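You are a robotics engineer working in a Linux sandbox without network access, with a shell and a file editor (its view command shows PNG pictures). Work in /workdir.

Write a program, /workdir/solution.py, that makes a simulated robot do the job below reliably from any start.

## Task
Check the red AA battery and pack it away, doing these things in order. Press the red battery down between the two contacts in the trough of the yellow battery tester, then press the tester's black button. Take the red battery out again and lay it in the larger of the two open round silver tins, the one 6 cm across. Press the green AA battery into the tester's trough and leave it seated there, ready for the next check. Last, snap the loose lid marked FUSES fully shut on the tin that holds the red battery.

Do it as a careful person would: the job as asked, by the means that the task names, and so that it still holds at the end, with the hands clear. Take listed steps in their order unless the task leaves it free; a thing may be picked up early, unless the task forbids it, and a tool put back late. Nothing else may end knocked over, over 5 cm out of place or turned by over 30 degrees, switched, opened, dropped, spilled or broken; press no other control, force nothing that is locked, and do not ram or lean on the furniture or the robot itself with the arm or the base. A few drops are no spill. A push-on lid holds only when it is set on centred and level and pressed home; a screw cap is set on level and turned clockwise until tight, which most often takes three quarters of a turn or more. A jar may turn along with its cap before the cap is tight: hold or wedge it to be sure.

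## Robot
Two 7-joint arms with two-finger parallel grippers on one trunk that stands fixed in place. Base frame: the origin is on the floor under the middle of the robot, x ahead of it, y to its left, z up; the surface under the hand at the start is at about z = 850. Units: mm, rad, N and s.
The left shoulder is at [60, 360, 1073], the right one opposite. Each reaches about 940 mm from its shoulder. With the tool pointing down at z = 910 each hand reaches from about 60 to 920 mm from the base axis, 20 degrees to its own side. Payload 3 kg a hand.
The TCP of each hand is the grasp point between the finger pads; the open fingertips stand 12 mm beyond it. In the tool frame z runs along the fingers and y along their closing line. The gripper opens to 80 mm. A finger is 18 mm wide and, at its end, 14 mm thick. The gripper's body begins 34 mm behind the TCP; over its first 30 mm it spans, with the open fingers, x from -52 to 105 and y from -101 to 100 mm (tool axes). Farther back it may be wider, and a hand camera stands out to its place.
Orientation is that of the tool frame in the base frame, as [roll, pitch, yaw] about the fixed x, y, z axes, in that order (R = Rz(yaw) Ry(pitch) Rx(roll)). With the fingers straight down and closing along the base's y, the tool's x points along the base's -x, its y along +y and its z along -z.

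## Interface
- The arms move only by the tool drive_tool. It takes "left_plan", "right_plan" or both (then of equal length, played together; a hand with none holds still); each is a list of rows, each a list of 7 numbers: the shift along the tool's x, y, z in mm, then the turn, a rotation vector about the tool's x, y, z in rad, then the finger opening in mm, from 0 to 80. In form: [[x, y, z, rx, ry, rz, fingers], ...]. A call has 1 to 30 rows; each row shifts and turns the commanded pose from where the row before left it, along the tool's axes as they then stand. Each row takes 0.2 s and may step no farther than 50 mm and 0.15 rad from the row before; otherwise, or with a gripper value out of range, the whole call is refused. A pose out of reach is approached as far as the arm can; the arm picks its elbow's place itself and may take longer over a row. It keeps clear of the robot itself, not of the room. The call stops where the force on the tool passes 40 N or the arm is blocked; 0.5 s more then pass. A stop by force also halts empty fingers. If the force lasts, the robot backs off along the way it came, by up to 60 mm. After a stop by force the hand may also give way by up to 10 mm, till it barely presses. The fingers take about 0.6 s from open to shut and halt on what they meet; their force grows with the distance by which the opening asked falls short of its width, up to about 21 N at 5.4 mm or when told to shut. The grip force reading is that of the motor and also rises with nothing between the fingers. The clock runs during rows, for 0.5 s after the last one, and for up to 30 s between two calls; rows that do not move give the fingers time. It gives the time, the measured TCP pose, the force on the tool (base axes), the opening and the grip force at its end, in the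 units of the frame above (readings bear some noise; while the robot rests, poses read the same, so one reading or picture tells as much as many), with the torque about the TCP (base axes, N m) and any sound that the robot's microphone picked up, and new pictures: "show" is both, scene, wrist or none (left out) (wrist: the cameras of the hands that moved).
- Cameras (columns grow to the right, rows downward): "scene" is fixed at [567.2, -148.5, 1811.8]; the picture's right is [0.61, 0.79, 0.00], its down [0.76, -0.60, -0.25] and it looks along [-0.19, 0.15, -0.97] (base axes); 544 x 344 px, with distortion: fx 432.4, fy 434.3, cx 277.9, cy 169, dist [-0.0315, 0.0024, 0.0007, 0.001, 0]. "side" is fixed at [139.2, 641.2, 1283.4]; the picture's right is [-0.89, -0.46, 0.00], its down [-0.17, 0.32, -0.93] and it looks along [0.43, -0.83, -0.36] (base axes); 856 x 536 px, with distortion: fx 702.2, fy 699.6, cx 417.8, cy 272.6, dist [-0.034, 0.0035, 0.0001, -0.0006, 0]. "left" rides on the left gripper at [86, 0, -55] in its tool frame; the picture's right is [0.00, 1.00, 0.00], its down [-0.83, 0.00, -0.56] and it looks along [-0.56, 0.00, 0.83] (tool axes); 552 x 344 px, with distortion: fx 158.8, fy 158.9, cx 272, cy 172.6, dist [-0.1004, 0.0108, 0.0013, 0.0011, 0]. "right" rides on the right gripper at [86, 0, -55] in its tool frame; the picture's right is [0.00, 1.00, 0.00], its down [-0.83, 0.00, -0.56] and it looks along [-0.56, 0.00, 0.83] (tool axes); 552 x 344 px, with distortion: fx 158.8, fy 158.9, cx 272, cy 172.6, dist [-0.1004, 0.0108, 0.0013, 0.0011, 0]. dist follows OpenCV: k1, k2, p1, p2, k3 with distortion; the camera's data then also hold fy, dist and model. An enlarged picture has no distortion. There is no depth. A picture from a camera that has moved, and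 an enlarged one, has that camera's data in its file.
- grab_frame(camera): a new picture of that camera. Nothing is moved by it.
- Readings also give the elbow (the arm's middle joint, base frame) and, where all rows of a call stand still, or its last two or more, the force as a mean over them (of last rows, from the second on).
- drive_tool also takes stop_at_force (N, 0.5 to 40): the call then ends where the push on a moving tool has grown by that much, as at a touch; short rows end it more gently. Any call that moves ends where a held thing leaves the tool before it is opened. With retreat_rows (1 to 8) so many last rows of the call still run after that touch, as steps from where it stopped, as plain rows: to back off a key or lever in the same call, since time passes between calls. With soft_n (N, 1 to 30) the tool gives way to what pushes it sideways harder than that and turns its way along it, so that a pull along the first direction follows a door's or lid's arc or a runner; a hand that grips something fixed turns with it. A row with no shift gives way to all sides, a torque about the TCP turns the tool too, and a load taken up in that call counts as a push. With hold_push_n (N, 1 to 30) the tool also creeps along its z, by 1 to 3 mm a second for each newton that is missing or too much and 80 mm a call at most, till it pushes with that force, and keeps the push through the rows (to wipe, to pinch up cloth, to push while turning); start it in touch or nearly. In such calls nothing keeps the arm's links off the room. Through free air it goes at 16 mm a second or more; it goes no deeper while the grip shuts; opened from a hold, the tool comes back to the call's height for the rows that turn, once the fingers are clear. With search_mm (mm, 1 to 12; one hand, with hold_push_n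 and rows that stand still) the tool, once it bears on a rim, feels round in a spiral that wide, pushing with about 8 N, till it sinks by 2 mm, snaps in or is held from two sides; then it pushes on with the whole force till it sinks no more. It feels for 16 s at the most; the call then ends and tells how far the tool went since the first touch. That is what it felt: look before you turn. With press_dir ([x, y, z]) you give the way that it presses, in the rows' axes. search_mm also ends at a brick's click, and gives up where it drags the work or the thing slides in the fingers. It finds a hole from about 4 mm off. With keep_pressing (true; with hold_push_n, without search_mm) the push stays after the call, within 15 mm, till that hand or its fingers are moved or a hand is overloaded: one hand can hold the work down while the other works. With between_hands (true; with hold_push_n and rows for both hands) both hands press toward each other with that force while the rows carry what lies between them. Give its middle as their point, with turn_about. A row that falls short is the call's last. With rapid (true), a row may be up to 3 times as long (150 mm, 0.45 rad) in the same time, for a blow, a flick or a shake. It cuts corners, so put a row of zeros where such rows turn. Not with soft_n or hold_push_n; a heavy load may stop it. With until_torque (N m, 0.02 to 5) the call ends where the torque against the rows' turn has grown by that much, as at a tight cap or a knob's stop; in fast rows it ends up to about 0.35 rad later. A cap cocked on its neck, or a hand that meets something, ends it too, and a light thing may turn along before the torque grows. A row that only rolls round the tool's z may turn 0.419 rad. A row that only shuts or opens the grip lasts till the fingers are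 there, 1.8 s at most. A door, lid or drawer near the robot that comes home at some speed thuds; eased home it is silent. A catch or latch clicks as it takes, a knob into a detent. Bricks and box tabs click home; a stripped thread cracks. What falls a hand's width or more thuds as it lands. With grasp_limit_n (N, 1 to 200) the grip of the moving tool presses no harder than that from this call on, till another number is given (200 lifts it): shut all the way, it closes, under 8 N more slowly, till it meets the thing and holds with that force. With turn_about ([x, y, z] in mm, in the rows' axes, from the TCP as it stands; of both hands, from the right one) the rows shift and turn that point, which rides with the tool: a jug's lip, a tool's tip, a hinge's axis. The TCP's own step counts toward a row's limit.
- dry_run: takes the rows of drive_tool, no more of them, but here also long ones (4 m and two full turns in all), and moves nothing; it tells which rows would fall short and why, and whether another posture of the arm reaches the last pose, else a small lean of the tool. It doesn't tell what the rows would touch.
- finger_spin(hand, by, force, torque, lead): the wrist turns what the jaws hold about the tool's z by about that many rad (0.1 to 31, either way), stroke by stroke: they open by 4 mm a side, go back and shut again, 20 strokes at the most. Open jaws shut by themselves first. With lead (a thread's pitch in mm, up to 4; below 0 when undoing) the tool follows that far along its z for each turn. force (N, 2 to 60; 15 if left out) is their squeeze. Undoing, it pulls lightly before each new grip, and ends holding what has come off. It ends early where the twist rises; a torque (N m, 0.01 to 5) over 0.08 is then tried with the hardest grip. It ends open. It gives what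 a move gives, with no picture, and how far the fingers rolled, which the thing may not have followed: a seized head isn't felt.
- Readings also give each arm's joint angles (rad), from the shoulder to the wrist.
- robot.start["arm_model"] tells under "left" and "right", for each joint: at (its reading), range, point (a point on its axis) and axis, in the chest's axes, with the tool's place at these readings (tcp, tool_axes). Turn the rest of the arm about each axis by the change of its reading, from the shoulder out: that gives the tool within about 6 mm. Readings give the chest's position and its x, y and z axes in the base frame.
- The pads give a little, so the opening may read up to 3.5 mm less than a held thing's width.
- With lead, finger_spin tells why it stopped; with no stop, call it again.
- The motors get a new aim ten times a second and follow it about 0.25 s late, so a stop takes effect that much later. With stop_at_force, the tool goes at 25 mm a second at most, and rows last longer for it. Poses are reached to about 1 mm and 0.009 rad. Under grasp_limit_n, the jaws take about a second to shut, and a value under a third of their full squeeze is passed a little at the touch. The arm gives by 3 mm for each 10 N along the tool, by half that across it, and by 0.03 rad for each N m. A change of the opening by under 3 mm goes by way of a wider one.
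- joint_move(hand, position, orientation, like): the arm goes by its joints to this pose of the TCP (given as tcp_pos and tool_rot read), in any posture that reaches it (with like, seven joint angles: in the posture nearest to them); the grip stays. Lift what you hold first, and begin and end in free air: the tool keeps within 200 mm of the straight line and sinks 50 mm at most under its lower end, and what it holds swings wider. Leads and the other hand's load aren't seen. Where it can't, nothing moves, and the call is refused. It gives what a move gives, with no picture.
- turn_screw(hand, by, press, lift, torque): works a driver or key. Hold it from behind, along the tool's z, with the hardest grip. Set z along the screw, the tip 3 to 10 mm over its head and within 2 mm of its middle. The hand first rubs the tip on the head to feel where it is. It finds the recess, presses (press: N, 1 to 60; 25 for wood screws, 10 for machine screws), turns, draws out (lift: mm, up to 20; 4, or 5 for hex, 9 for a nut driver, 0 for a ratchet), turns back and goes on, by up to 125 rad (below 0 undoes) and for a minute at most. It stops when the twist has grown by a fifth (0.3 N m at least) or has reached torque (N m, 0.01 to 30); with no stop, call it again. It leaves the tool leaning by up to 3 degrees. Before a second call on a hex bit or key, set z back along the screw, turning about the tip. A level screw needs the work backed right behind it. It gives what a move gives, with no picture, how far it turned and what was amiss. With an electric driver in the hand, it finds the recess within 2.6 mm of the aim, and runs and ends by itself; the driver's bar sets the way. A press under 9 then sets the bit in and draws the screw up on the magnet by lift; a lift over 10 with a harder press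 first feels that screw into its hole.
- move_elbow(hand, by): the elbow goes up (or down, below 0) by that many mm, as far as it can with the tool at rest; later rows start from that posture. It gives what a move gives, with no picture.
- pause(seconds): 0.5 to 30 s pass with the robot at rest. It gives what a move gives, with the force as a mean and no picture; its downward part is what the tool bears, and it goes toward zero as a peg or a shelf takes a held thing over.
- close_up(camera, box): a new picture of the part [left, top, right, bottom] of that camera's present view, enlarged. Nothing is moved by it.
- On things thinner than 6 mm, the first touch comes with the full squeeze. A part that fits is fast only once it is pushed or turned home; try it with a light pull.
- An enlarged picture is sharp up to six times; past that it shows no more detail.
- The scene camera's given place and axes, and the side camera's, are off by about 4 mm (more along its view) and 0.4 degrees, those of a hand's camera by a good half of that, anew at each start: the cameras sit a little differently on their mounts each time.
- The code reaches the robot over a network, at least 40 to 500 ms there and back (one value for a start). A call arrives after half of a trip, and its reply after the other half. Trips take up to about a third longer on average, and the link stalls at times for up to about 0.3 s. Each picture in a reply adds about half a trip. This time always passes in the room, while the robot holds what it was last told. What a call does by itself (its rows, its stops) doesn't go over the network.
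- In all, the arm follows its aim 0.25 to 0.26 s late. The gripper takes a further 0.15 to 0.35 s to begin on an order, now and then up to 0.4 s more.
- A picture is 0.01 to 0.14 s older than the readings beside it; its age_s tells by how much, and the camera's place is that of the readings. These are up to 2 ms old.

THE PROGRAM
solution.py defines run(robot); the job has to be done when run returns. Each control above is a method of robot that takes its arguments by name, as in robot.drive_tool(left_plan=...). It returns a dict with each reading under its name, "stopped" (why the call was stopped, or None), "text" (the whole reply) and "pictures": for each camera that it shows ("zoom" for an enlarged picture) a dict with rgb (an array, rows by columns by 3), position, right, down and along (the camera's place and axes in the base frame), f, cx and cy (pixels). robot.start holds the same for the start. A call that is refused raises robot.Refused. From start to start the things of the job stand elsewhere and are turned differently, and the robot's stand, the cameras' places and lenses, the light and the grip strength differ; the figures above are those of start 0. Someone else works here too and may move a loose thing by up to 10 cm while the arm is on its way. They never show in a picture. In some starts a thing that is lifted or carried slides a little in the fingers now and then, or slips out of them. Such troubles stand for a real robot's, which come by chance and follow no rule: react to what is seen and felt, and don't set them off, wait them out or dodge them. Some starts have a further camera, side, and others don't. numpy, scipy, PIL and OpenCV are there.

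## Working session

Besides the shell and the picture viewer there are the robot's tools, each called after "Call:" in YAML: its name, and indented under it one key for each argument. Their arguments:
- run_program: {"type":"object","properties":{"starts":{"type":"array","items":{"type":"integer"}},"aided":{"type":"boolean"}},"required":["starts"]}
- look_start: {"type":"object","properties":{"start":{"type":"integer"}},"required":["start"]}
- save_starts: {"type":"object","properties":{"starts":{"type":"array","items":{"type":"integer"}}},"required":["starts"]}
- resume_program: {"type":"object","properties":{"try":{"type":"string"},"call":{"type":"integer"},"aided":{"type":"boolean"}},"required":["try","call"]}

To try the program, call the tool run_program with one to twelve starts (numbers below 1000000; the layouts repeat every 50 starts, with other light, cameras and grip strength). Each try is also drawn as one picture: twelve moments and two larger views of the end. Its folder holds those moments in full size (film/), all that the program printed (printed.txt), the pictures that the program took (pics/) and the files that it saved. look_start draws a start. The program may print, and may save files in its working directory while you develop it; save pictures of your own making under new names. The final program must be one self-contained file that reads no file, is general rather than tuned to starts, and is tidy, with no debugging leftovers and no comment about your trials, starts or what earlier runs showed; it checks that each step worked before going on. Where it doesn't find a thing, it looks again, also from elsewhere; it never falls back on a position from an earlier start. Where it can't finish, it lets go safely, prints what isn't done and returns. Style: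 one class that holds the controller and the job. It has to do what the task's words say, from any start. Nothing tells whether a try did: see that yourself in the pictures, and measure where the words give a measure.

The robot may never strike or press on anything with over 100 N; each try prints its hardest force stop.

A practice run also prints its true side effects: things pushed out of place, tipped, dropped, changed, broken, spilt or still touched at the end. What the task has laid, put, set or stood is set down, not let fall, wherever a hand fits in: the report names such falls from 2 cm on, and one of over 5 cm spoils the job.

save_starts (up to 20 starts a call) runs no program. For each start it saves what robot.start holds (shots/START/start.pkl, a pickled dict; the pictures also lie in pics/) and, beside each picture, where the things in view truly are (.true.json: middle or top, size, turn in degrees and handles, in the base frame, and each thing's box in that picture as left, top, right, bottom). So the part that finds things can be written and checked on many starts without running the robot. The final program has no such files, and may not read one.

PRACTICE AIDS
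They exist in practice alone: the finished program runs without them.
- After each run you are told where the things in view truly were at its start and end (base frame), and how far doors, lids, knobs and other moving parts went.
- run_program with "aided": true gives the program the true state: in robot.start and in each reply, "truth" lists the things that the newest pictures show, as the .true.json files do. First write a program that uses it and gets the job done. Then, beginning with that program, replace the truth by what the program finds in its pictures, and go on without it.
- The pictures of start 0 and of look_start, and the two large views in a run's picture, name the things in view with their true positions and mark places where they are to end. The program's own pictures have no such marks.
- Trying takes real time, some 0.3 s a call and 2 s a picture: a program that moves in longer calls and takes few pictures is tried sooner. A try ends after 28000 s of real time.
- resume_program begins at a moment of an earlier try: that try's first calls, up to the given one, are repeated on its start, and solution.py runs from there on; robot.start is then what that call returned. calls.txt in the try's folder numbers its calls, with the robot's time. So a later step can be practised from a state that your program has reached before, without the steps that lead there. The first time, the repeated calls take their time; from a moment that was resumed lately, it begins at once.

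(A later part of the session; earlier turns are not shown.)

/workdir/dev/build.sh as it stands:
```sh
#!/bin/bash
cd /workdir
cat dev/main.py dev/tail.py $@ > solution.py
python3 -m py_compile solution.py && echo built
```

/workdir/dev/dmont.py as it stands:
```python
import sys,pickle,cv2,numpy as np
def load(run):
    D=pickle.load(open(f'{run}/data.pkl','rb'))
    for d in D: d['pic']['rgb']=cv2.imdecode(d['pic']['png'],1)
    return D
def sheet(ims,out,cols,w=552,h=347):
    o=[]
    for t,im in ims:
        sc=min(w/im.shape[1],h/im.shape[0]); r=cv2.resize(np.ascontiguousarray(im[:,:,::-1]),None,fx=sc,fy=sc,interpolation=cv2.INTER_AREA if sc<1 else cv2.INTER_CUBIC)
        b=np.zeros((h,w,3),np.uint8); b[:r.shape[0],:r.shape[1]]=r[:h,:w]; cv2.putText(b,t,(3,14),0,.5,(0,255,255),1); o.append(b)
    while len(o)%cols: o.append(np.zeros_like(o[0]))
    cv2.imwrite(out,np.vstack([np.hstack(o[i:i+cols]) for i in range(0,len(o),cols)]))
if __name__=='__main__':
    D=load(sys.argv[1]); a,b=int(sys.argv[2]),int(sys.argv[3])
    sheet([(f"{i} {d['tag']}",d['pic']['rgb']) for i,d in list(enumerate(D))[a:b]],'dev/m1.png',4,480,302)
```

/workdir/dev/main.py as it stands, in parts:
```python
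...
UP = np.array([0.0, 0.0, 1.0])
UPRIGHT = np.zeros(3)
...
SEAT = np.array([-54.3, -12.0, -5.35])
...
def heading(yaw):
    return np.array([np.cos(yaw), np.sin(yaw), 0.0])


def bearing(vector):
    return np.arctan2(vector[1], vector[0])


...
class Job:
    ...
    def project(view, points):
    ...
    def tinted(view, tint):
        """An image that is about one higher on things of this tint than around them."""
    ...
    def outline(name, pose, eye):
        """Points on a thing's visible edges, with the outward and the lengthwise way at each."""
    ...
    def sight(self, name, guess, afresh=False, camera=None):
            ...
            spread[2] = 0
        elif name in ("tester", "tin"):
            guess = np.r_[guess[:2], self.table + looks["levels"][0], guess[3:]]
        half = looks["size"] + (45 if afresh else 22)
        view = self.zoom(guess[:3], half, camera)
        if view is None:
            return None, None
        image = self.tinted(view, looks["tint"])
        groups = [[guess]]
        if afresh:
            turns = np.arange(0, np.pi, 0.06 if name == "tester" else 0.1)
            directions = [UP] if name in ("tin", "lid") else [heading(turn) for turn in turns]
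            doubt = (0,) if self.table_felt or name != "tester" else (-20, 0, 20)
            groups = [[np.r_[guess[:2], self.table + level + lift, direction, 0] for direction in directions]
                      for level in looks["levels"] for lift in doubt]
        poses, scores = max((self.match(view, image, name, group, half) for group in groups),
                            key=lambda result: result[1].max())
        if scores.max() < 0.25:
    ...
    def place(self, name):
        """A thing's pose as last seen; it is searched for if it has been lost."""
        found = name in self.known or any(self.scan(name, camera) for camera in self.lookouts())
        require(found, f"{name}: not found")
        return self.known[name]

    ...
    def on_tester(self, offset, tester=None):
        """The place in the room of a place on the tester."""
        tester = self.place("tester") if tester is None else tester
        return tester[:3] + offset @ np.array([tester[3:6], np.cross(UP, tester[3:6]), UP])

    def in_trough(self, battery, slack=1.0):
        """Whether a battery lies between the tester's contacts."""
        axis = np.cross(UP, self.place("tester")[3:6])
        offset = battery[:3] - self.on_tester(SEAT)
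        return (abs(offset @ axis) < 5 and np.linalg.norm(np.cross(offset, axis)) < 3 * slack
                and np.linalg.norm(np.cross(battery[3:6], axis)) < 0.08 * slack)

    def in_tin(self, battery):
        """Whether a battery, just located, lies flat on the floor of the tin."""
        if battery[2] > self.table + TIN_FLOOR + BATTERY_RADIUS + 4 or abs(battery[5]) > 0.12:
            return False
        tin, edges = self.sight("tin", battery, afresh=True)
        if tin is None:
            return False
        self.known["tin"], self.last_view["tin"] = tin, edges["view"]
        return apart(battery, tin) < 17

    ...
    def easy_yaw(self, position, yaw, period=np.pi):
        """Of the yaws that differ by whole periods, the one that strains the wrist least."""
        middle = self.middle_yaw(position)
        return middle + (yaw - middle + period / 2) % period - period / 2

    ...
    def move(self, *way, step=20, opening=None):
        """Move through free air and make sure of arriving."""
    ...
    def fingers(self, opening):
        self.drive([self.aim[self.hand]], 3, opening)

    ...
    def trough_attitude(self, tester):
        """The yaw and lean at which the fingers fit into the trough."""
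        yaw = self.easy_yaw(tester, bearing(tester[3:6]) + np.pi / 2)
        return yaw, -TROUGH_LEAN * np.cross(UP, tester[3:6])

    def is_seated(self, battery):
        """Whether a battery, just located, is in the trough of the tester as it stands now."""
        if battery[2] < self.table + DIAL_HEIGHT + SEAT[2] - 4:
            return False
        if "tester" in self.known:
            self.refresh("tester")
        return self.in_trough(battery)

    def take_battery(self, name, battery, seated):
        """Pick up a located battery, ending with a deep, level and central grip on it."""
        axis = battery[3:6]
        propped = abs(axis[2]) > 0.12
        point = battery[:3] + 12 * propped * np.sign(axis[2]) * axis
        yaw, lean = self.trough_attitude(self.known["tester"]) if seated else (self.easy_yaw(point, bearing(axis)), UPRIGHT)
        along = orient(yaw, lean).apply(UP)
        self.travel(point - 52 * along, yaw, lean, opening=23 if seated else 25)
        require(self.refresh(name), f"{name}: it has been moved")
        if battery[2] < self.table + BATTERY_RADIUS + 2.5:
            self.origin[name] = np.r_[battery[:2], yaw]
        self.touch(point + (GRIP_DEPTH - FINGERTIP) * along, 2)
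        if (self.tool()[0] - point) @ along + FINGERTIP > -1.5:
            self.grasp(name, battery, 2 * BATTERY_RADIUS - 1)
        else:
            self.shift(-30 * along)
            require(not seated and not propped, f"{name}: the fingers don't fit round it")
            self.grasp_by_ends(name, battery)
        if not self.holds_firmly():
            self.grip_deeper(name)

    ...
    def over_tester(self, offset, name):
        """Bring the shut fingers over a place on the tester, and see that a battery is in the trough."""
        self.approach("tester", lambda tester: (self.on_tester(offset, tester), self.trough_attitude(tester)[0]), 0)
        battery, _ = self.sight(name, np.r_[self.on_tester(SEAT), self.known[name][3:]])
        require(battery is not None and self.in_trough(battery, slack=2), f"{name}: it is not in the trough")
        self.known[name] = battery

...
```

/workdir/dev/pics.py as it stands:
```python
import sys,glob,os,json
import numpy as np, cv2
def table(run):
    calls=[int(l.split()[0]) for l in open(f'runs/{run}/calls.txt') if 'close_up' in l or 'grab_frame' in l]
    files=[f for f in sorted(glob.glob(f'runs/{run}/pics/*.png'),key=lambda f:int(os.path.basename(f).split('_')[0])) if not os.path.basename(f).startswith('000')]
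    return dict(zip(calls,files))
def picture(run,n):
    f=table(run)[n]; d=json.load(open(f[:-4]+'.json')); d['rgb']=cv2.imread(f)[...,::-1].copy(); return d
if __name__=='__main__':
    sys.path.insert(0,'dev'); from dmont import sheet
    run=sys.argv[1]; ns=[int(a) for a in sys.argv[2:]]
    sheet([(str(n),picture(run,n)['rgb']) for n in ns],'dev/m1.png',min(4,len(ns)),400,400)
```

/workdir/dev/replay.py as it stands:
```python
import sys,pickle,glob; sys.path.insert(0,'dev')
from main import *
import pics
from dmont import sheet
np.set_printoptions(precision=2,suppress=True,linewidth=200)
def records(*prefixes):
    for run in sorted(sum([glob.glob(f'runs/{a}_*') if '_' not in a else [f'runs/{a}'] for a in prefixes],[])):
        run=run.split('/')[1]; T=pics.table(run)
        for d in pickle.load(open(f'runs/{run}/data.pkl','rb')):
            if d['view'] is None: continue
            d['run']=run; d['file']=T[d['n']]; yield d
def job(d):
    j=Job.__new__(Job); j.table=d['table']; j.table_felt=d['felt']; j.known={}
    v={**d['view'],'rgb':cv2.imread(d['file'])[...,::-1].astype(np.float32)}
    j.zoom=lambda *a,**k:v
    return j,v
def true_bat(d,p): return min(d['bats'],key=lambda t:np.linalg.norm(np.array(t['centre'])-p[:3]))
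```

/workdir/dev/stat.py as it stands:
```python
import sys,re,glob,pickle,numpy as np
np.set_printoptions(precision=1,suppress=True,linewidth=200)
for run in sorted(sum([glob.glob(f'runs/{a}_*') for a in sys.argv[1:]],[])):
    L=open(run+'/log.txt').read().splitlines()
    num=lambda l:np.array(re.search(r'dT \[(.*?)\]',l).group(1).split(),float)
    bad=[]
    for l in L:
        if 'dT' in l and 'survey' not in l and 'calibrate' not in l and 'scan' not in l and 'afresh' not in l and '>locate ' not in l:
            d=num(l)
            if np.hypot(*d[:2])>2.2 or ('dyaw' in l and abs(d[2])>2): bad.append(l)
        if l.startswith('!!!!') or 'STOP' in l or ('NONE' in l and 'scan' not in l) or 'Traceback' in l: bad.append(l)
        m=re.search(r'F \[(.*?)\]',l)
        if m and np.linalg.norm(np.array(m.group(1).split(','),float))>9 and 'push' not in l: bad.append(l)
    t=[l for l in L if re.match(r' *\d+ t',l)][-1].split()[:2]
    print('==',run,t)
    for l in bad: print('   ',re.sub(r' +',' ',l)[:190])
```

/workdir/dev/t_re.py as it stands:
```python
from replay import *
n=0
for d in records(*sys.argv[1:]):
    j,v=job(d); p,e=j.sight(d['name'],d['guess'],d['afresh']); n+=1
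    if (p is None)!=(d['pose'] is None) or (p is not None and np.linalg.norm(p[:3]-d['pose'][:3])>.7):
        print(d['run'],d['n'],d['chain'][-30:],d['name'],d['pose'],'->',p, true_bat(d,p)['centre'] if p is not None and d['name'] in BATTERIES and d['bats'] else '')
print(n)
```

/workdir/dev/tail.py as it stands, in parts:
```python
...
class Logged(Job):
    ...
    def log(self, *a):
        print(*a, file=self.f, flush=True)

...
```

View /workdir/dev/m1.png

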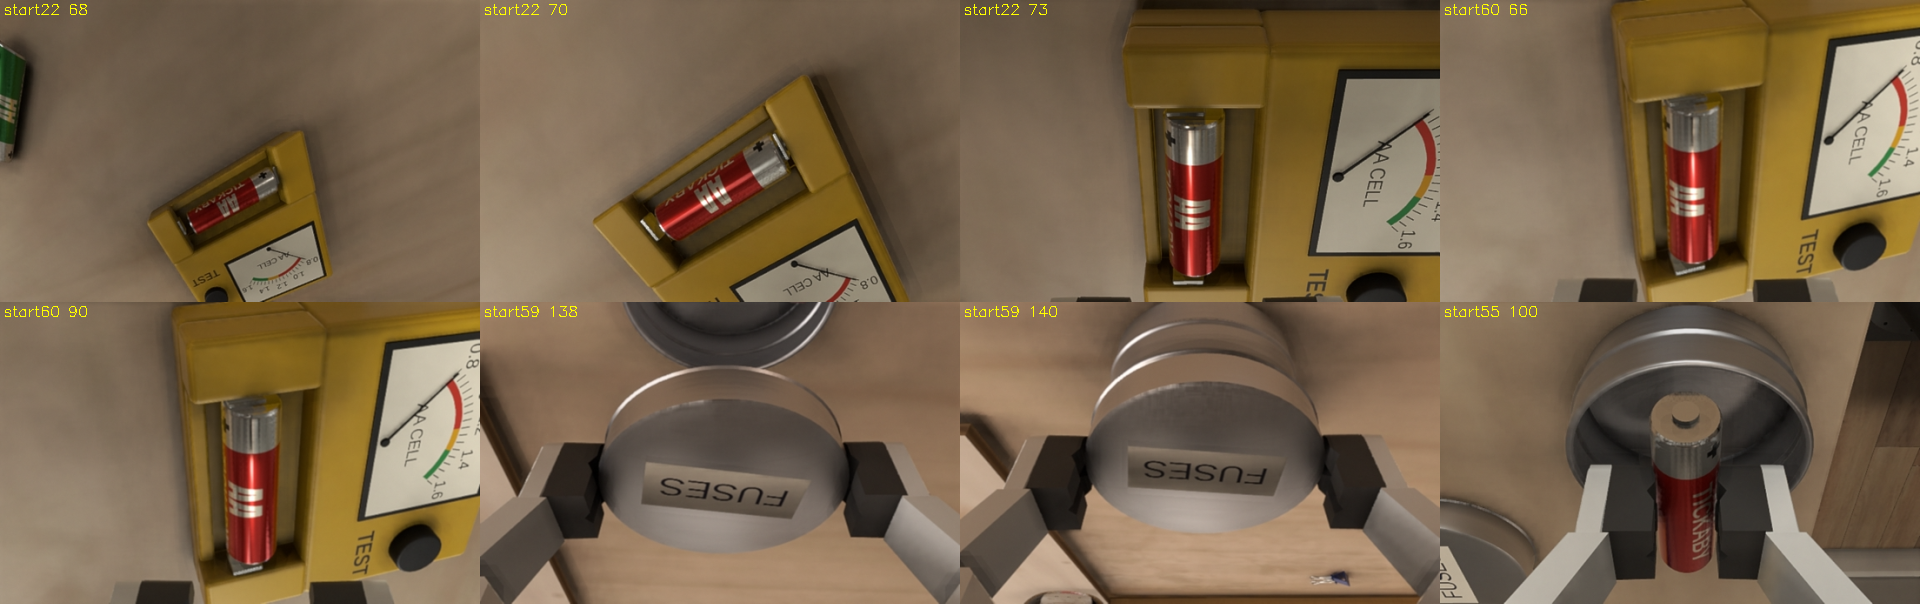

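```bash
cd /workdir; grep -B3 -A9 '!!!!' runs/018_start3/log.txt | grep "sight\|touch\|stereo" | cut -c1-170; cat > dev/t_lid.py <<'EOF'
from replay import *
ims=[]
def draw(j,v,im,name,p,c):
    for q in j.project(v,j.outline(name,p,v['eye'])[0]): cv2.circle(im,(int(q[0]),int(q[1])),1,c,-1)
for d in records(*sys.argv[1:]):
    if d['name']=='lid' and 'check_hold' in d['chain']:
        j,v=job(d); t=d['truth']['fuse tin lid']; p,R=d['tool']
        o=R.inv().apply(np.array(t['centre'])-p); g=R.inv().apply(d['guess'][:3]-p); e=R.inv().apply(d['pose'][:3]-p)
        print(d['run'],d['n'],'true',o-[0,0,4.7],t['tilt'],'guess',g,'est',e,R.inv().apply(d['pose'][3:6]),round(d['share'],2))
        if d['run']=='018_start59' and d['n']<141:
            im=v['rgb'].astype(np.uint8); draw(j,v,im,'lid',d['guess'],(255,0,0)); draw(j,v,im,'lid',d['pose'],(0,255,0))
            ims+=[('',im),('',np.dstack([np.clip(128+j.tinted(v,'silver')*100,0,255).astype(np.uint8)]*3))]
sheet(ims,'dev/m1.png',2,560,352)
EOF
python3 dev/t_lid.py 018 | tail -14
```

```text
 99    sight seat>take_battery>refresh green   [593.22 -27.43 856.89   0.87   0.5    0.     0.04] 0.85 dT [ 0.22  0.57 -0.11] dyaw -0.1 tilt 0
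100 t141.8 r seat>take_battery>touch>drive rows19 [593.1, -27.7, 864.4] F [-0.4, 0.1, -0.1] w 24.9 
105    sight seat>locate green afresh  [591.89  24.6  856.31   0.49  -0.87   0.01  -0.36] 0.93 dT [-0.11  0.6  -0.69] dyaw -0.5 tilt 52
107    sight seat>locate green   [592.07  24.51 856.31   0.5   -0.86  -0.01  -0.16] 0.93 dT [ 0.07  0.51 -0.69] dyaw 0.2 tilt 52
       stereo green [591.89  24.1  857.12   0.49  -0.87   0.02  -0.29] 0.93 dT [-0.11  0.1   0.12] dyaw -0.7 tilt 52
018_start3 137 true [-0.75  0.23  3.3 ] 0 guess [-0.47 -0.    3.19] est [-0.45  0.03  2.04] [-0.01 -0.   -1.  ] 0.69
018_start3 139 true [-0.36  0.06  2.58] 10 guess [-0.45 -0.    2.04] est [-0.35  0.15  2.  ] [-0.01  0.   -1.  ] 0.65
018_start55 144 true [ 2.3  -0.15  2.91] 0 guess [ 1.61 -0.    3.49] est [1.59 0.25 3.35] [-0.01  0.   -1.  ] 0.92
018_start55 146 true [ 2.43 -0.27  2.99] 10 guess [ 1.59 -0.    3.35] est [2.1  0.06 2.98] [-0.01  0.   -1.  ] 0.93
018_start57 117 true [-0.37  0.08  2.6 ] 0 guess [-0.6  -0.    2.78] est [ 0.32 -0.02  2.58] [-0.  0. -1.] 0.91
018_start57 119 true [-0.87  0.14  2.97] 10 guess [0.32 0.   2.58] est [-0.9  -0.23  2.63] [ 0.  0. -1.] 0.9
018_start58 127 true [-0.29  0.45  3.8 ] 0 guess [-0.35  0.    3.75] est [-0.26  0.46  2.73] [-0. -0. -1.] 0.92
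018_start58 129 true [-1.01 -0.11  2.99] 10 guess [-0.26  0.    2.73] est [-0.    0.22  2.8 ] [ 0. -0. -1.] 0.89
018_start59 138 true [-1.01 -0.07  2.8 ] 0 guess [-0.35 -0.    3.64] est [-0.44 -0.06  2.18] [-0.01 -0.   -1.  ] 0.93
018_start59 140 true [-0.81  0.42  6.63] 10 guess [-0.44 -0.    2.18] est [ 6.95 -0.96  5.18] [ 0.1  -0.01 -0.99] 0.72
018_start59 158 true [-0.31  0.26  2.5 ] 0 guess [ 0.09 -0.    3.44] est [-0.09  0.21  3.25] [-0.02  0.01 -1.  ] 0.93
018_start59 160 true [-0.08 -0.24  2.84] 10 guess [-0.09  0.    3.25] est [0.04 0.59 2.94] [-0.01  0.01 -1.  ] 0.97
018_start60 146 true [0.1  0.48 2.4 ] 0 guess [-0.67 -0.    2.37] est [ 0.19 -0.47  1.79] [-0.  0. -1.] 0.89
018_start60 148 true [ 0.04 -0.29  1.59] 10 guess [ 0.19 -0.    1.79] est [-0.13 -0.08  1.7 ] [-0.  0. -1.] 0.87
```

View /workdir/dev/m1.png

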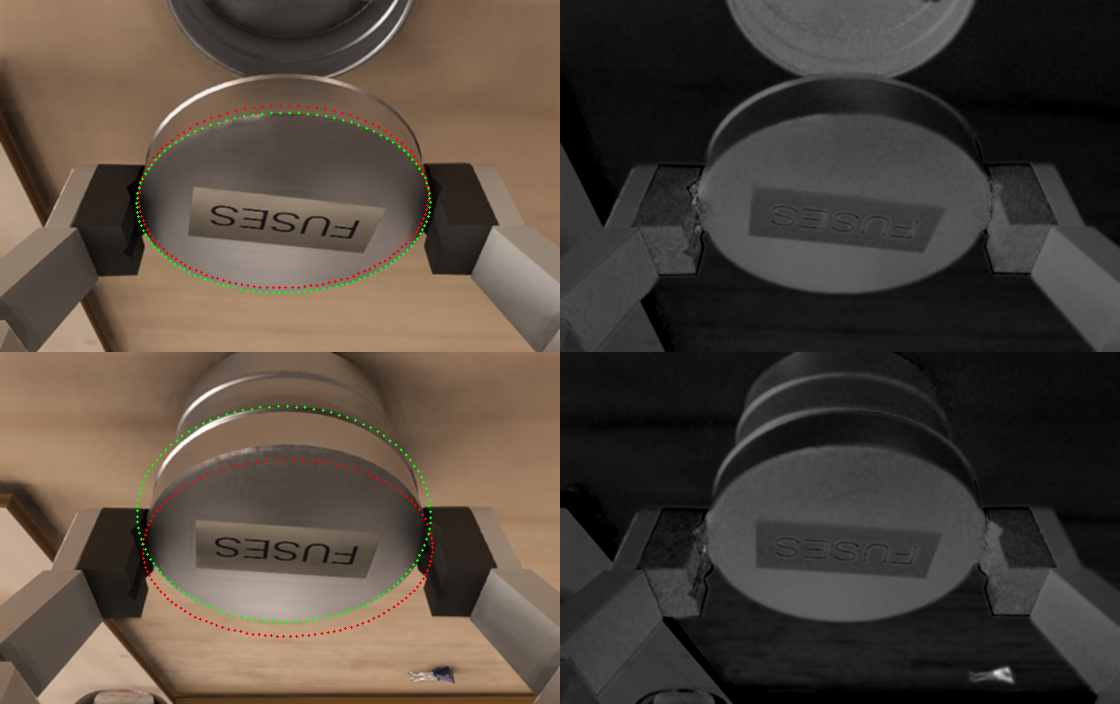

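```bash
cd /workdir; python3 - <<'EOF'
s=open('dev/main.py').read()
def rep(a,b):
    global s
    assert s.count(a)==1,(a,s.count(a))
    s=s.replace(a,b)
rep('''        groups = [[guess]]
''','''        groups = [[np.r_[guess[:3] - slide * UP, guess[3:]]] for slide in ((0, 2, 4, 6) if name == "lid" else (0,))]
''')
a=s.index('    def in_trough'); b=s.index('    def in_tin')
s=s[:a]+'''    def in_trough(self, battery):
        """Whether a battery lies between the tester's contacts; it has some play there."""
        across = self.place("tester")[3:6]
        axes = np.array([across, np.cross(UP, across), UP])
        placed = np.abs(axes @ (battery[:3] - self.on_tester(SEAT))) < (6, 6, 3)
        aligned = np.abs(axes @ battery[3:6]) < (0.2, 2, 0.12)
        return placed.all() and aligned.all()

'''+s[b:]
rep('self.in_trough(battery, slack=2)','self.in_trough(battery)')
rep('''        point = battery[:3] + 12 * propped * np.sign(axis[2]) * axis
        yaw, lean = self.trough_attitude(self.known["tester"]) if seated else (self.easy_yaw(point, bearing(axis)), UPRIGHT)
''','''        point = battery[:3] + 12 * propped * np.sign(axis[2]) * axis
        yaw, lean = self.easy_yaw(point, bearing(axis)), UPRIGHT
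        if seated:
            # The fingers reach deepest in the trough's middle, and roll the battery there as they shut.
            yaw, lean = self.trough_attitude(self.known["tester"])
            seat, run = self.on_tester(SEAT), heading(yaw)
            point = seat + (point - seat) @ run * run
            battery = np.r_[point, np.sign(axis @ run) * run, 0]
''')
open('dev/main.py','w').write(s)
EOF
python3 dev/t_re.py 018_start59 018_start3 018_start60 | grep lid; cat > dev/faults.py <<'EOF'


class Faulty(Logged):
    """Drops each carried thing once near its goal."""
    def __init__(self, robot):
        super().__init__(robot)
        self.rng = np.random.default_rng(int(robot.start["pictures"]["scene"]["rgb"].sum()) + SEED)
        self.dropped = set()

    def approach(self, name, stance, opening=None):
        out = super().approach(name, stance, opening)
        key = self.held and (self.held["name"], name)
        if key and key not in self.dropped and key in DROPS:
            self.dropped.add(key)
            r, a = self.rng.uniform(*DROPS[key]), self.rng.uniform(0, 2 * np.pi)
            p, yaw, lean = self.aim[self.hand]
            goal = self.on_tester(SEAT) if name == "tester" else out[:3]
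            p = np.r_[goal[:2], p[2]] + r * heading(a)
            self.move((p, yaw + self.rng.uniform(-.5, .5), lean * self.rng.uniform()))
            self.log("#### DROP", key, "offset", r * heading(a))
            held, self.held = self.held, None
            self.fingers(held["width"] + 4)
            self.held = held
            self.fingers(0)
        return out


def run(robot):
    job = Faulty(robot)
    try:
        job.run()
    finally:
        import pickle
        pickle.dump(job.data, open("data.pkl", "wb"))
EOF
echo 'SEED=0; DROPS={("red","tester"):(5,40),("red","tin"):(8,42),("green","tester"):(5,40),("lid","tin"):(5,60)}' > dev/cfg.py; sed -i "s/if l.startswith('!!!!') or/if l.startswith(('!!!!','####')) or/" dev/stat.py; dev/build.sh dev/faults.py dev/cfg.py
```

```text
018_start59 140 shut_tin>hook_lid>check_hold lid [ 680.39 -310.04  896.65   -0.28   -0.03    0.96   -0.  ] -> [ 688.11 -309.16  896.77   -0.18   -0.02    0.98   -0.  ] 
built
```

Call:
run_program:
  starts: [22,60,11,12,13,14]
  aided: true

```text
start 22: the program ran to its end; ended at 547 s after 346 calls; force stops 0; side effects: cell on the floor; picture: runs/019_start22/film.png
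truly, at the start (base frame, mm): aa battery middle [647.0, 140.0, 857.0], turned 63.0 degrees; cell tester trough top [661.0, 20.0, 862.0], turned -90.0 degrees; cell tester test button middle [715.0, -11.0, 876.0], slid to -0.0 (shut 0.0, open 5.0); fuse tin middle [532.0, -167.0, 862.0], turned 167.0 degrees; aa battery middle [568.0, -62.0, 857.0], turned 120.0 degrees; fuse tin lid middle [640.0, -260.0, 856.0], turned -90.0 degrees; cell tester spring contact middle [661.0, 50.0, 869.0], slid to -0.0 (shut 0.0, open 1.0); cell tester middle [694.0, 20.0, 862.0], turned -90.0 degrees; aa battery middle [787.0, 300.0, 857.0], turned -82.0 degrees; pick-up magnet middle [790.0, -130.0, 872.0], turned -90.0 degrees; silver disc tin middle [887.0, -478.0, 871.0], turned -90.0 degrees; kitchen scale tare button middle [814.0, -55.0, 869.0], slid to -0.0 (shut 0.0, open 2.0)
truly, at the end (base frame, mm): aa battery middle [532.0, -166.0, 861.0], turned 90.0 degrees; cell tester trough top [661.0, 20.0, 862.0], turned -90.0 degrees; cell tester test button middle [715.0, -11.0, 876.0], slid to -0.0 (shut 0.0, open 5.0); fuse tin middle [532.0, -166.0, 862.0], turned 168.0 degrees; aa battery middle [177.0, 202.0, 7.0], turned 27.0 degrees; fuse tin lid middle [640.0, -260.0, 856.0], turned -90.0 degrees; aa battery middle [787.0, 300.0, 857.0], turned -82.0 degrees
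truly, parts that move: cell tester test button slides from 0 (shut) to 5 (open) mm: -0 at the start, -0 to 5 on the way, -0 at the end; cell tester spring contact slides from 0 (shut) to 1 (open) mm: -0 at the start, -0 to 0.2 on the way, -0 at the end; kitchen scale tare button slides from 0 (shut) to 2 (open) mm: -0 at the start, -0 to -0 on the way, -0 at the end; cell tester plunger contact slides from 0 (shut) to 7 (open) mm: 0 at the start, 0 to 5.2 on the way, 0 at the end
Setback: red: slipped out of the fingers
Setback: red: put down to be taken afresh
Done: seat the red battery in the tester and press the button
Setback: red: slipped out of the fingers
Setback: red: put down to be taken afresh
Done: lay the red battery in the large tin
Setback: green: slipped out of the fingers
Setback: green: not found
Setback: green: not found
Setback: green: not found
Setback: green: not found
Setback: green: not found
Setback: green: not found
Setback: green: not found
NOT done: seat the green battery in the tester
NOT done: snap the lid shut on the tin
NOT done: confirm that the green battery is still seated

start 60: the program ran to its end; ended at 752 s after 719 calls; force stops 0; side effects: cell was not pressed home; picture: runs/019_start60/film.png
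truly, at the start (base frame, mm): aa battery middle [547.0, 306.0, 857.0], turned -115.0 degrees; cell tester trough top [561.0, 120.0, 862.0], turned -90.0 degrees; cell tester test button middle [615.0, 89.0, 876.0], slid to -0.0 (shut 0.0, open 5.0); fuse tin middle [449.0, -55.0, 862.0], turned 69.0 degrees; aa battery middle [524.0, 29.0, 857.0], turned 0.0 degrees; cell tester spring contact middle [561.0, 150.0, 869.0], slid to -0.0 (shut 0.0, open 1.0); cell tester middle [594.0, 120.0, 862.0], turned -90.0 degrees; fuse tin lid middle [540.0, -160.0, 856.0], turned -90.0 degrees; pick-up magnet middle [690.0, -30.0, 872.0], turned -90.0 degrees; silver disc tin middle [787.0, -378.0, 871.0], turned -90.0 degrees; kitchen scale tare button middle [714.0, 45.0, 869.0], slid to -0.0 (shut 0.0, open 2.0); aa battery middle [687.0, 400.0, 857.0], turned -82.0 degrees; kitchen scale middle [800.0, 100.0, 859.0], turned -90.0 degrees
truly, at the end (base frame, mm): aa battery middle [449.0, -55.0, 861.0], turned 90.0 degrees; cell tester trough top [561.0, 118.0, 862.0], turned -90.0 degrees; cell tester test button middle [614.0, 87.0, 876.0], slid to -0.0 (shut 0.0, open 5.0); fuse tin middle [450.0, -56.0, 862.0], turned 69.0 degrees; aa battery middle [559.0, 119.0, 869.0], turned -90.0 degrees; aa battery middle [687.0, 400.0, 857.0], turned -82.0 degrees; cell tester spring contact middle [561.0, 147.0, 869.0], slid to -0.0 (shut 0.0, open 1.0); fuse tin lid middle [465.0, -84.0, 871.0], turned -94.0 degrees; cell tester middle [593.0, 118.0, 862.0], turned -90.0 degrees; cell tester plunger contact middle [560.0, 86.0, 869.0], slid to 0.0 (shut 0.0, open 7.0); glass bowl middle [749.0, -584.0, 890.0], turned -90.0 degrees; silver disc tin middle [787.0,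 -378.0, 871.0], turned -90.0 degrees
truly, parts that move: cell tester test button slides from 0 (shut) to 5 (open) mm: -0 at the start, -0 to 5 on the way, -0 at the end; cell tester spring contact slides from 0 (shut) to 1 (open) mm: -0 at the start, -0 to 0.2 on the way, -0 at the end; kitchen scale tare button slides from 0 (shut) to 2 (open) mm: -0 at the start, -0 to -0 on the way, -0 at the end; cell tester plunger contact slides from 0 (shut) to 7 (open) mm: 0 at the start, 0 to 5.2 on the way, 0 at the end; blue binder clip lever turns from 0 (shut) to 160 (open) degrees: -0 at the start, -0 to -0 on the way, -0 at the end; blue binder clip jaw turns from 0 (shut) to 38 (open) degrees: -0 at the start, -0 to -0 on the way, -0 at the end; small binder clip jaw turns from 0 (shut) to 38 (open) degrees: -0 at the start, -0 to -0 on the way, -0 at the end
Setback: red: slipped out of the fingers
Setback: red: put down to be taken afresh
Done: seat the red battery in the tester and press the button
Setback: red: slipped out of the fingers
Done: lay the red battery in the large tin
Setback: green: it has been moved
Setback: green: slipped out of the fingers
Done: seat the green battery in the tester
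Setback: lid: slipped out of the fingers
Setback: lid: not found
Setback: lid: not found
Setback: lid: not found
Setback: lid: not found
Setback: lid: not found
Setback: lid: not found
Setback: lid: not found
NOT done: snap the lid shut on the tin
NOT done: confirm that the green battery is still seated

start 11: the program ran to its end; ended at 481 s after 550 calls; force stops 0; side effects: none; picture: runs/019_start11/film.png
truly, at the start (base frame, mm): aa battery middle [522.0, 280.0, 857.0], turned -22.0 degrees; cell tester trough top [561.0, 70.0, 862.0], turned -90.0 degrees; cell tester test button middle [615.0, 39.0, 876.0], slid to -0.0 (shut 0.0, open 5.0); fuse tin middle [527.0, -124.0, 862.0], turned -6.0 degrees; aa battery middle [502.0, -7.0, 857.0], turned -154.0 degrees; fuse tin lid middle [540.0, -210.0, 856.0], turned -90.0 degrees; cell tester middle [594.0, 70.0, 862.0], turned -90.0 degrees; cell tester plunger contact middle [561.0, 38.0, 869.0], slid to 0.0 (shut 0.0, open 7.0); aa battery middle [687.0, 350.0, 857.0], turned -82.0 degrees; pick-up magnet middle [690.0, -80.0, 872.0], turned -90.0 degrees; kitchen scale tare button middle [714.0, -5.0, 869.0], slid to -0.0 (shut 0.0, open 2.0); kitchen scale middle [800.0, 50.0, 859.0], turned -90.0 degrees; silver disc tin middle [787.0, -428.0, 871.0], turned -90.0 degrees; screw tin lid middle [830.0, 375.0, 867.0], turned -90.0 degrees; steel parts dish middle [875.0, 235.0, 871.0], turned -90.0 degrees; screw tin middle [830.0, 375.0, 861.0], turned -90.0 degrees
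truly, at the end (base frame, mm): aa battery middle [529.0, -123.0, 861.0], turned 116.0 degrees; cell tester trough top [562.0, 70.0, 862.0], turned -90.0 degrees; cell tester test button middle [616.0, 39.0, 876.0], slid to -0.0 (shut 0.0, open 5.0); fuse tin middle [526.0, -124.0, 862.0], turned -5.0 degrees; aa battery middle [564.0, 70.0, 869.0], turned -90.0 degrees; aa battery middle [687.0, 350.0, 857.0], turned -82.0 degrees; fuse tin lid middle [569.0, -120.0, 869.0], turned -83.0 degrees; silver disc tin middle [787.0, -428.0, 871.0], turned -90.0 degrees; cell tester middle [595.0, 70.0, 862.0], turned -90.0 degrees; cell tester plunger contact middle [562.0, 38.0, 869.0], slid to 0.0 (shut 0.0, open 7.0); glass bowl middle [749.0, -634.0, 890.0], turned -90.0 degrees
truly, parts that move: cell tester test button slides from 0 (shut) to 5 (open) mm: -0 at the start, -0 to 5 on the way, -0 at the end; cell tester plunger contact slides from 0 (shut) to 7 (open) mm: 0 at the start, 0 to 5.2 on the way, 0 at the end; kitchen scale tare button slides from 0 (shut) to 2 (open) mm: -0 at the start, -0 to -0 on the way, -0 at the end; cell tester spring contact slides from 0 (shut) to 1 (open) mm: -0 at the start, -0 to 0.2 on the way, -0 at the end; blue binder clip jaw turns from 0 (shut) to 38 (open) degrees: -0 at the start, -0 to -0 on the way, -0 at the end; blue binder clip lever turns from 0 (shut) to 160 (open) degrees: -0 at the start, -0 to -0 on the way, -0 at the end; blue binder clip lever turns from 0 (shut) to 160 (open) degrees: -0 at the start, -0 to -0 on the way, -0 at the end; blue binder clip lever turns from 0 (shut) to 160 (open) degrees: -0 at the start, -0 to -0 on the way, -0 at the end
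Setback: red: slipped out of the fingers
Setback: red: put down to be taken afresh
Done: seat the red battery in the tester and press the button
Setback: red: slipped out of the fingers
Done: lay the red battery in the large tin
Setback: green: slipped out of the fingers
Setback: green: put down to be taken afresh
Done: seat the green battery in the tester
Setback: lid: slipped out of the fingers
Setback: lid: not seen clearly
Setback: lid: not seen clearly
Setback: lid: not seen clearly
Setback: lid: not seen clearly
Setback: lid: not seen clearly
Setback: lid: not seen clearly
Setback: lid: not seen clearly
NOT done: snap the lid shut on the tin
NOT done: confirm that the green battery is still seated

start 12: the program ran to its end; ended at 358 s after 288 calls; force stops 0; side effects: cell on the floor; picture: runs/019_start12/film.png
truly, at the start (base frame, mm): aa battery middle [630.0, 179.0, 857.0], turned -16.0 degrees; cell tester trough top [661.0, 70.0, 862.0], turned -90.0 degrees; cell tester test button middle [715.0, 39.0, 876.0], slid to -0.0 (shut 0.0, open 5.0); fuse tin middle [576.0, -116.0, 862.0], turned -138.0 degrees; aa battery middle [570.0, -24.0, 857.0], turned 29.0 degrees; cell tester spring contact middle [661.0, 100.0, 869.0], slid to -0.0 (shut 0.0, open 1.0); cell tester plunger contact middle [661.0, 38.0, 869.0], slid to 0.0 (shut 0.0, open 7.0); cell tester middle [694.0, 70.0, 862.0], turned -90.0 degrees; fuse tin lid middle [640.0, -210.0, 856.0], turned -90.0 degrees; pick-up magnet middle [790.0, -80.0, 872.0], turned -90.0 degrees; kitchen scale tare button middle [814.0, -5.0, 869.0], slid to -0.0 (shut 0.0, open 2.0)
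truly, at the end (base frame, mm): aa battery middle [504.0, 76.0, 7.0], turned -135.0 degrees; cell tester trough top [661.0, 70.0, 862.0], turned -90.0 degrees; cell tester test button middle [714.0, 39.0, 876.0], slid to -0.0 (shut 0.0, open 5.0); fuse tin middle [576.0, -116.0, 862.0], turned -138.0 degrees; aa battery middle [570.0, -24.0, 857.0], turned 29.0 degrees; fuse tin lid middle [640.0, -210.0, 856.0], turned -90.0 degrees; aa battery middle [787.0, 350.0, 857.0], turned -82.0 degrees; cell tester spring contact middle [661.0, 100.0, 869.0], slid to -0.0 (shut 0.0, open 1.0)
truly, parts that move: cell tester test button slides from 0 (shut) to 5 (open) mm: -0 at the start, -0 to -0 on the way, -0 at the end; cell tester spring contact slides from 0 (shut) to 1 (open) mm: -0 at the start, -0 to -0 on the way, -0 at the end; cell tester plunger contact slides from 0 (shut) to 7 (open) mm: 0 at the start, 0 to 0 on the way, 0 at the end; kitchen scale tare button slides from 0 (shut) to 2 (open) mm: -0 at the start, -0 to -0 on the way, -0 at the end; blue binder clip jaw turns from 0 (shut) to 38 (open) degrees: -0 at the start, -0 to -0 on the way, -0 at the end
Setback: tester: its top was not felt
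Setback: red: slipped out of the fingers
Setback: red: not found
Setback: red: not found
Setback: red: not found
Setback: red: not found
Setback: red: not found
Setback: red: not found
NOT done: seat the red battery in the tester and press the button
NOT done: lay the red battery in the large tin
NOT done: seat the green battery in the tester
NOT done: snap the lid shut on the tin
NOT done: confirm that the green battery is still seated

start 13: the program ran to its end; ended at 721 s after 792 calls; force stops 0; side effects: none; picture: runs/019_start13/film.png
truly, at the start (base frame, mm): aa battery middle [590.0, 313.0, 857.0], turned 60.0 degrees; cell tester trough top [611.0, 120.0, 862.0], turned -90.0 degrees; cell tester test button middle [665.0, 89.0, 876.0], slid to -0.0 (shut 0.0, open 5.0); fuse tin middle [487.0, -142.0, 862.0], turned -163.0 degrees; aa battery middle [540.0, 37.0, 857.0], turned -76.0 degrees; cell tester spring contact middle [611.0, 150.0, 869.0], slid to -0.0 (shut 0.0, open 1.0); cell tester middle [644.0, 120.0, 862.0], turned -90.0 degrees; fuse tin lid middle [590.0, -160.0, 856.0], turned -90.0 degrees; aa battery middle [737.0, 400.0, 857.0], turned -82.0 degrees; kitchen scale tare button middle [764.0, 45.0, 869.0], slid to -0.0 (shut 0.0, open 2.0); silver disc tin middle [837.0, -378.0, 871.0], turned -90.0 degrees; pick-up magnet middle [740.0, -30.0, 872.0], turned -90.0 degrees; kitchen scale middle [850.0, 100.0, 859.0], turned -90.0 degrees
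truly, at the end (base frame, mm): aa battery middle [487.0, -144.0, 861.0], turned -91.0 degrees; cell tester trough top [613.0, 118.0, 862.0], turned -89.0 degrees; cell tester test button middle [667.0, 88.0, 876.0], slid to -0.0 (shut 0.0, open 5.0); fuse tin middle [485.0, -144.0, 862.0], turned -169.0 degrees; aa battery middle [615.0, 117.0, 869.0], turned -89.0 degrees; fuse tin lid middle [498.0, -116.0, 871.0], turned -65.0 degrees; cell tester spring contact middle [613.0, 148.0, 869.0], slid to -0.0 (shut 0.0, open 1.0); aa battery middle [737.0, 400.0, 857.0], turned -82.0 degrees; cell tester middle [646.0, 118.0, 862.0], turned -89.0 degrees
truly, parts that move: cell tester test button slides from 0 (shut) to 5 (open) mm: -0 at the start, -0 to 5 on the way, -0 at the end; cell tester spring contact slides from 0 (shut) to 1 (open) mm: -0 at the start, -0 to 0.2 on the way, -0 at the end; kitchen scale tare button slides from 0 (shut) to 2 (open) mm: -0 at the start, -0 to -0 on the way, -0 at the end; cell tester plunger contact slides from 0 (shut) to 7 (open) mm: 0 at the start, 0 to 5.2 on the way, 0 at the end; blue binder clip jaw turns from 0 (shut) to 38 (open) degrees: -0 at the start, -0 to -0 on the way, -0 at the end
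Setback: red: slipped out of the fingers
Setback: red: put down to be taken afresh
Done: seat the red battery in the tester and press the button
Setback: red: slipped out of the fingers
Setback: red: put down to be taken afresh
Done: lay the red battery in the large tin
Setback: green: slipped out of the fingers
Setback: green: the fingers don't fit round it
Setback: green: the fingers don't fit round it
Setback: green: the fingers don't fit round it
Setback: green: put down to be taken afresh
Done: seat the green battery in the tester
Setback: lid: slipped out of the fingers
Setback: lid: not found
Setback: lid: not found
Setback: lid: not found
Setback: lid: not found
Setback: lid: not found
Setback: lid: not found
Setback: lid: not found
NOT done: snap the lid shut on the tin
NOT done: confirm that the green battery is still seated

start 14: the program ran to its end; ended at 357 s after 403 calls; force stops 0; side effects: none; picture: runs/019_start14/film.png
truly, at the start (base frame, mm): aa battery middle [625.0, 157.0, 857.0], turned 51.0 degrees; cell tester trough top [611.0, 20.0, 862.0], turned -90.0 degrees; cell tester test button middle [665.0, -11.0, 876.0], slid to -0.0 (shut 0.0, open 5.0); fuse tin middle [483.0, -129.0, 862.0], turned -51.0 degrees; aa battery middle [555.0, -53.0, 857.0], turned 148.0 degrees; fuse tin lid middle [590.0, -260.0, 856.0], turned -90.0 degrees; cell tester plunger contact middle [611.0, -12.0, 869.0], slid to 0.0 (shut 0.0, open 7.0); cell tester middle [644.0, 20.0, 862.0], turned -90.0 degrees; pick-up magnet middle [740.0, -130.0, 872.0], turned -90.0 degrees; silver disc tin middle [837.0, -478.0, 871.0], turned -90.0 degrees; kitchen scale tare button middle [764.0, -55.0, 869.0], slid to -0.0 (shut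 0.0, open 2.0); aa battery middle [737.0, 300.0, 857.0], turned -82.0 degrees
truly, at the end (base frame, mm): aa battery middle [486.0, -128.0, 871.0], turned 9.0 degrees; cell tester trough top [612.0, 20.0, 862.0], turned -90.0 degrees; cell tester test button middle [666.0, -11.0, 876.0], slid to -0.0 (shut 0.0, open 5.0); fuse tin middle [489.0, -130.0, 862.0], turned -56.0 degrees; aa battery middle [555.0, -53.0, 857.0], turned 148.0 degrees; fuse tin lid middle [590.0, -260.0, 856.0], turned -90.0 degrees; aa battery middle [737.0, 300.0, 857.0], turned -82.0 degrees; paint brush middle [580.0, 700.0, 788.0], turned -86.0 degrees
truly, parts that move: cell tester test button slides from 0 (shut) to 5 (open) mm: -0 at the start, -0 to 5 on the way, -0 at the end; cell tester plunger contact slides from 0 (shut) to 7 (open) mm: 0 at the start, 0 to 5.2 on the way, 0 at the end; kitchen scale tare button slides from 0 (shut) to 2 (open) mm: -0 at the start, -0 to -0 on the way, -0 at the end; cell tester spring contact slides from 0 (shut) to 1 (open) mm: -0 at the start, -0 to 0.2 on the way, -0 at the end
Setback: red: it has been moved
Setback: red: slipped out of the fingers
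Done: seat the red battery in the tester and press the button
Setback: red: slipped out of the fingers
Setback: red: not seen clearly
Setback: red: not seen clearly
Setback: red: not seen clearly
Setback: red: not seen clearly
Setback: red: not seen clearly
Setback: red: not seen clearly
Setback: red: not seen clearly
NOT done: lay the red battery in the large tin
NOT done: seat the green battery in the tester
NOT done: snap the lid shut on the tin
NOT done: confirm that the green battery is still seated
```

```bash
cd /workdir; grep -h "####" runs/019_*/log.txt | wc -l; for s in 22 12 60 14 11 13; do echo "== $s"; grep "####\|!!!!" runs/019_start$s/log.txt | uniq -c | cut -c1-110; done; echo; grep "seat>touch\|lower_battery>touch\|seat>over_tester [gr]" runs/019_start60/log.txt | cut -c1-170; echo; grep -h "seat>touch" runs/01[78]*/log.txt | sed 's/.*rows[0-9]* //' | awk '{print $3,$7,$10,$11}' | tr '\n' ';'; echo; grep -B8 -A3 -m1 '!!!!' runs/019_start12/log.txt | cut -c1-170
```

```text
18
== 22
      1 #### DROP ('red', 'tester') offset [28.69 -1.62  0.  ]
      1 !!!! RuntimeError('red: slipped out of the fingers')
      1 !!!! RuntimeError('red: put down to be taken afresh')
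      1 #### DROP ('red', 'tin') offset [-13.    14.41   0.  ]
      1 !!!! RuntimeError('red: slipped out of the fingers')
      1 !!!! RuntimeError('red: put down to be taken afresh')
      1 #### DROP ('green', 'tester') offset [-4.18  3.17  0.  ]
      1 !!!! RuntimeError('green: slipped out of the fingers')
      7 !!!! RuntimeError('green: not found')
== 12
      1 !!!! RuntimeError('tester: its top was not felt')
      1 #### DROP ('red', 'tester') offset [30.08 11.72  0.  ]
      1 !!!! RuntimeError('red: slipped out of the fingers')
      6 !!!! RuntimeError('red: not found')
== 60
      1 #### DROP ('red', 'tester') offset [ 12.76 -21.13   0.  ]
      1 !!!! RuntimeError('red: slipped out of the fingers')
      1 !!!! RuntimeError('red: put down to be taken afresh')
      1 #### DROP ('red', 'tin') offset [ 8.59 20.34  0.  ]
      1 !!!! RuntimeError('red: slipped out of the fingers')
      1 !!!! RuntimeError('green: it has been moved')
      1 #### DROP ('green', 'tester') offset [29.82 -5.89  0.  ]
      1 !!!! RuntimeError('green: slipped out of the fingers')
      1 #### DROP ('lid', 'tin') offset [ 19.7  -33.97   0.  ]
      1 !!!! RuntimeError('lid: slipped out of the fingers')
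      7 !!!! RuntimeError('lid: not found')
== 14
      1 !!!! RuntimeError('red: it has been moved')
      1 #### DROP ('red', 'tester') offset [ 30.11 -14.38   0.  ]
      1 !!!! RuntimeError('red: slipped out of the fingers')
      1 #### DROP ('red', 'tin') offset [20.43 11.36  0.  ]
      1 !!!! RuntimeError('red: slipped out of the fingers')
      7 !!!! RuntimeError('red: not seen clearly')
== 11
      1 #### DROP ('red', 'tester') offset [-28.49  -3.43   0.  ]
      1 !!!! RuntimeError('red: slipped out of the fingers')
      1 !!!! RuntimeError('red: put down to be taken afresh')
      1 #### DROP ('red', 'tin') offset [-24.06  -8.64   0.  ]
      1 !!!! RuntimeError('red: slipped out of the fingers')
      1 #### DROP ('green', 'tester') offset [-11.19 -10.11   0.  ]
      1 !!!! RuntimeError('green: slipped out of the fingers')
      1 !!!! RuntimeError('green: put down to be taken afresh')
      1 #### DROP ('lid', 'tin') offset [47.69  6.09  0.  ]
      1 !!!! RuntimeError('lid: slipped out of the fingers')
      7 !!!! RuntimeError('lid: not seen clearly')
== 13
      1 #### DROP ('red', 'tester') offset [  5.24 -16.17   0.  ]
      1 !!!! RuntimeError('red: slipped out of the fingers')
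      1 !!!! RuntimeError('red: put down to be taken afresh')
      1 #### DROP ('red', 'tin') offset [19.89  9.31  0.  ]
      1 !!!! RuntimeError('red: slipped out of the fingers')
      1 !!!! RuntimeError('red: put down to be taken afresh')
      1 #### DROP ('green', 'tester') offset [-13.32   0.88   0.  ]
      1 !!!! RuntimeError('green: slipped out of the fingers')
      3 !!!! RuntimeError("green: the fingers don't fit round it")
      1 !!!! RuntimeError('green: put down to be taken afresh')
      1 #### DROP ('lid', 'tin') offset [11.28 17.61  0.  ]
      1 !!!! RuntimeError('lid: slipped out of the fingers')
      7 !!!! RuntimeError('lid: not found')

 77 t109.7 l test_red>seat>lower_battery>touch>drive rows11 [558.2, 119.5, 880.9] F [0.1, 0.2, -0.5] w 13.2 TOUCH 7
 83    sight test_red>seat>over_tester red   [561.08 120.31 869.35  -0.01  -1.    -0.     0.13] 0.93 dT [0.08 0.31 0.35] dyaw -0.3 tilt 90
 85 t120.4 l test_red>seat>touch>drive rows9 [559.7, 118.1, 888.4] F [-0.2, 1.1, 0.2] w 0.1 TOUCH 8
171    sight seat>over_tester green   [558.65 120.38 869.35  -0.01  -1.    -0.    -0.22] 0.88 dT [-0.35  0.38  0.35] dyaw 0.5 tilt 165
173 t238.1 l seat>touch>drive rows9 [560.3, 117.9, 888.3] F [-0.4, 0.7, 0.1] w 0.0 TOUCH 9

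888.4] 0.6] TOUCH 9;888.4] 0.5] TOUCH 9;888.5] 2.9]  ;888.4] 5.3]  ;888.4] 5.6]  ;888.4] 4.3]  ;888.3] 0.0] TOUCH 9;888.3] 0.9] TOUCH 9;888.5] 0.0] TOUCH 9;888.5] -0.6] TOUCH 9;888.1] -0.4] TOUCH 9;888.3] 0.5] TOUCH 9;888.4] 0.4] TOUCH 9;888.5] 5.5]  ;888.4] 0.5] TOUCH 9;888.4] 0.0] TOUCH 9;888.4] 0.8] TOUCH 9;888.4] 0.7] TOUCH 9;888.6] 1.5] TOUCH 9;888.3] 0.8] TOUCH 9;888.1] -0.4] TOUCH 9;888.3] 0.2] TOUCH 9;888.3] 1.4] TOUCH 9;888.6] 0.8] TOUCH 9;888.7] -0.2] TOUCH 9;888.3] 1.6] TOUCH 9;888.2] 1.1] TOUCH 9;888.4] 1.2] TOUCH 9;888.5] 0.2] TOUCH 9;888.4] 0.5] TOUCH 9;888.0] 0.0] TOUCH 9;888.5] -0.4] TOUCH 9;
 19    sight test_red>seat>locate>choose_hand>calibrate tester   [713.82  82.14 881.12   1.    -0.     0.     0.02] 1.0 dT [-1.19  0.2  19.12]
 20 t19.0 l test_red>seat>locate>choose_hand>calibrate>travel>move>drive rows8 [677.5, 99.1, 1050.5] F [0.2, 0.3, 0.2] w 79.9 
 21    sight test_red>seat>locate>choose_hand>calibrate tester   [713.99  80.63 880.82   1.    -0.     0.     0.08] 1.0 dT [-1.02 -1.31 18.82]
 22 t21.4 l test_red>seat>locate>choose_hand>calibrate>travel>move>drive rows8 [677.8, 95.1, 959.9] F [-0.3, -0.5, 0.9] w 79.9 
       err [ 0.6  -1.24 -0.92] 0.002
 23    sight test_red>seat>locate>choose_hand>calibrate tester   [715.53  80.28 880.02   1.    -0.     0.     0.24] 1.0 dT [ 0.51 -1.65 18.02]
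 24 t23.2 l test_red>seat>locate>choose_hand>calibrate>feel_table>travel>move>drive rows4 [688.4, 51.6, 911.5] F [-0.1, -0.1, 0.2] w 0.1 
 25 t26.6 l test_red>seat>locate>choose_hand>calibrate>feel_table>touch>drive rows14 [687.4, 51.1, 886.2] F [-0.8, 0.1, 2.1] w 0.1 
!!!! RuntimeError('tester: its top was not felt')
 26 t27.9 l let_go>drive rows3 [686.7, 51.0, 925.6] F [0.8, -0.2, -0.1] w 20.1 
 27 t28.7 l let_go>drive rows1 [686.7, 50.8, 925.6] F [-0.1, -0.6, -0.9] w 20.1 
 28 t33.5 l test_red>seat>locate>choose_hand>calibrate>travel>move>drive rows21 [678.1, 98.0, 935.6] F [-0.7, 0.6, 0.2] w 79.4 
```

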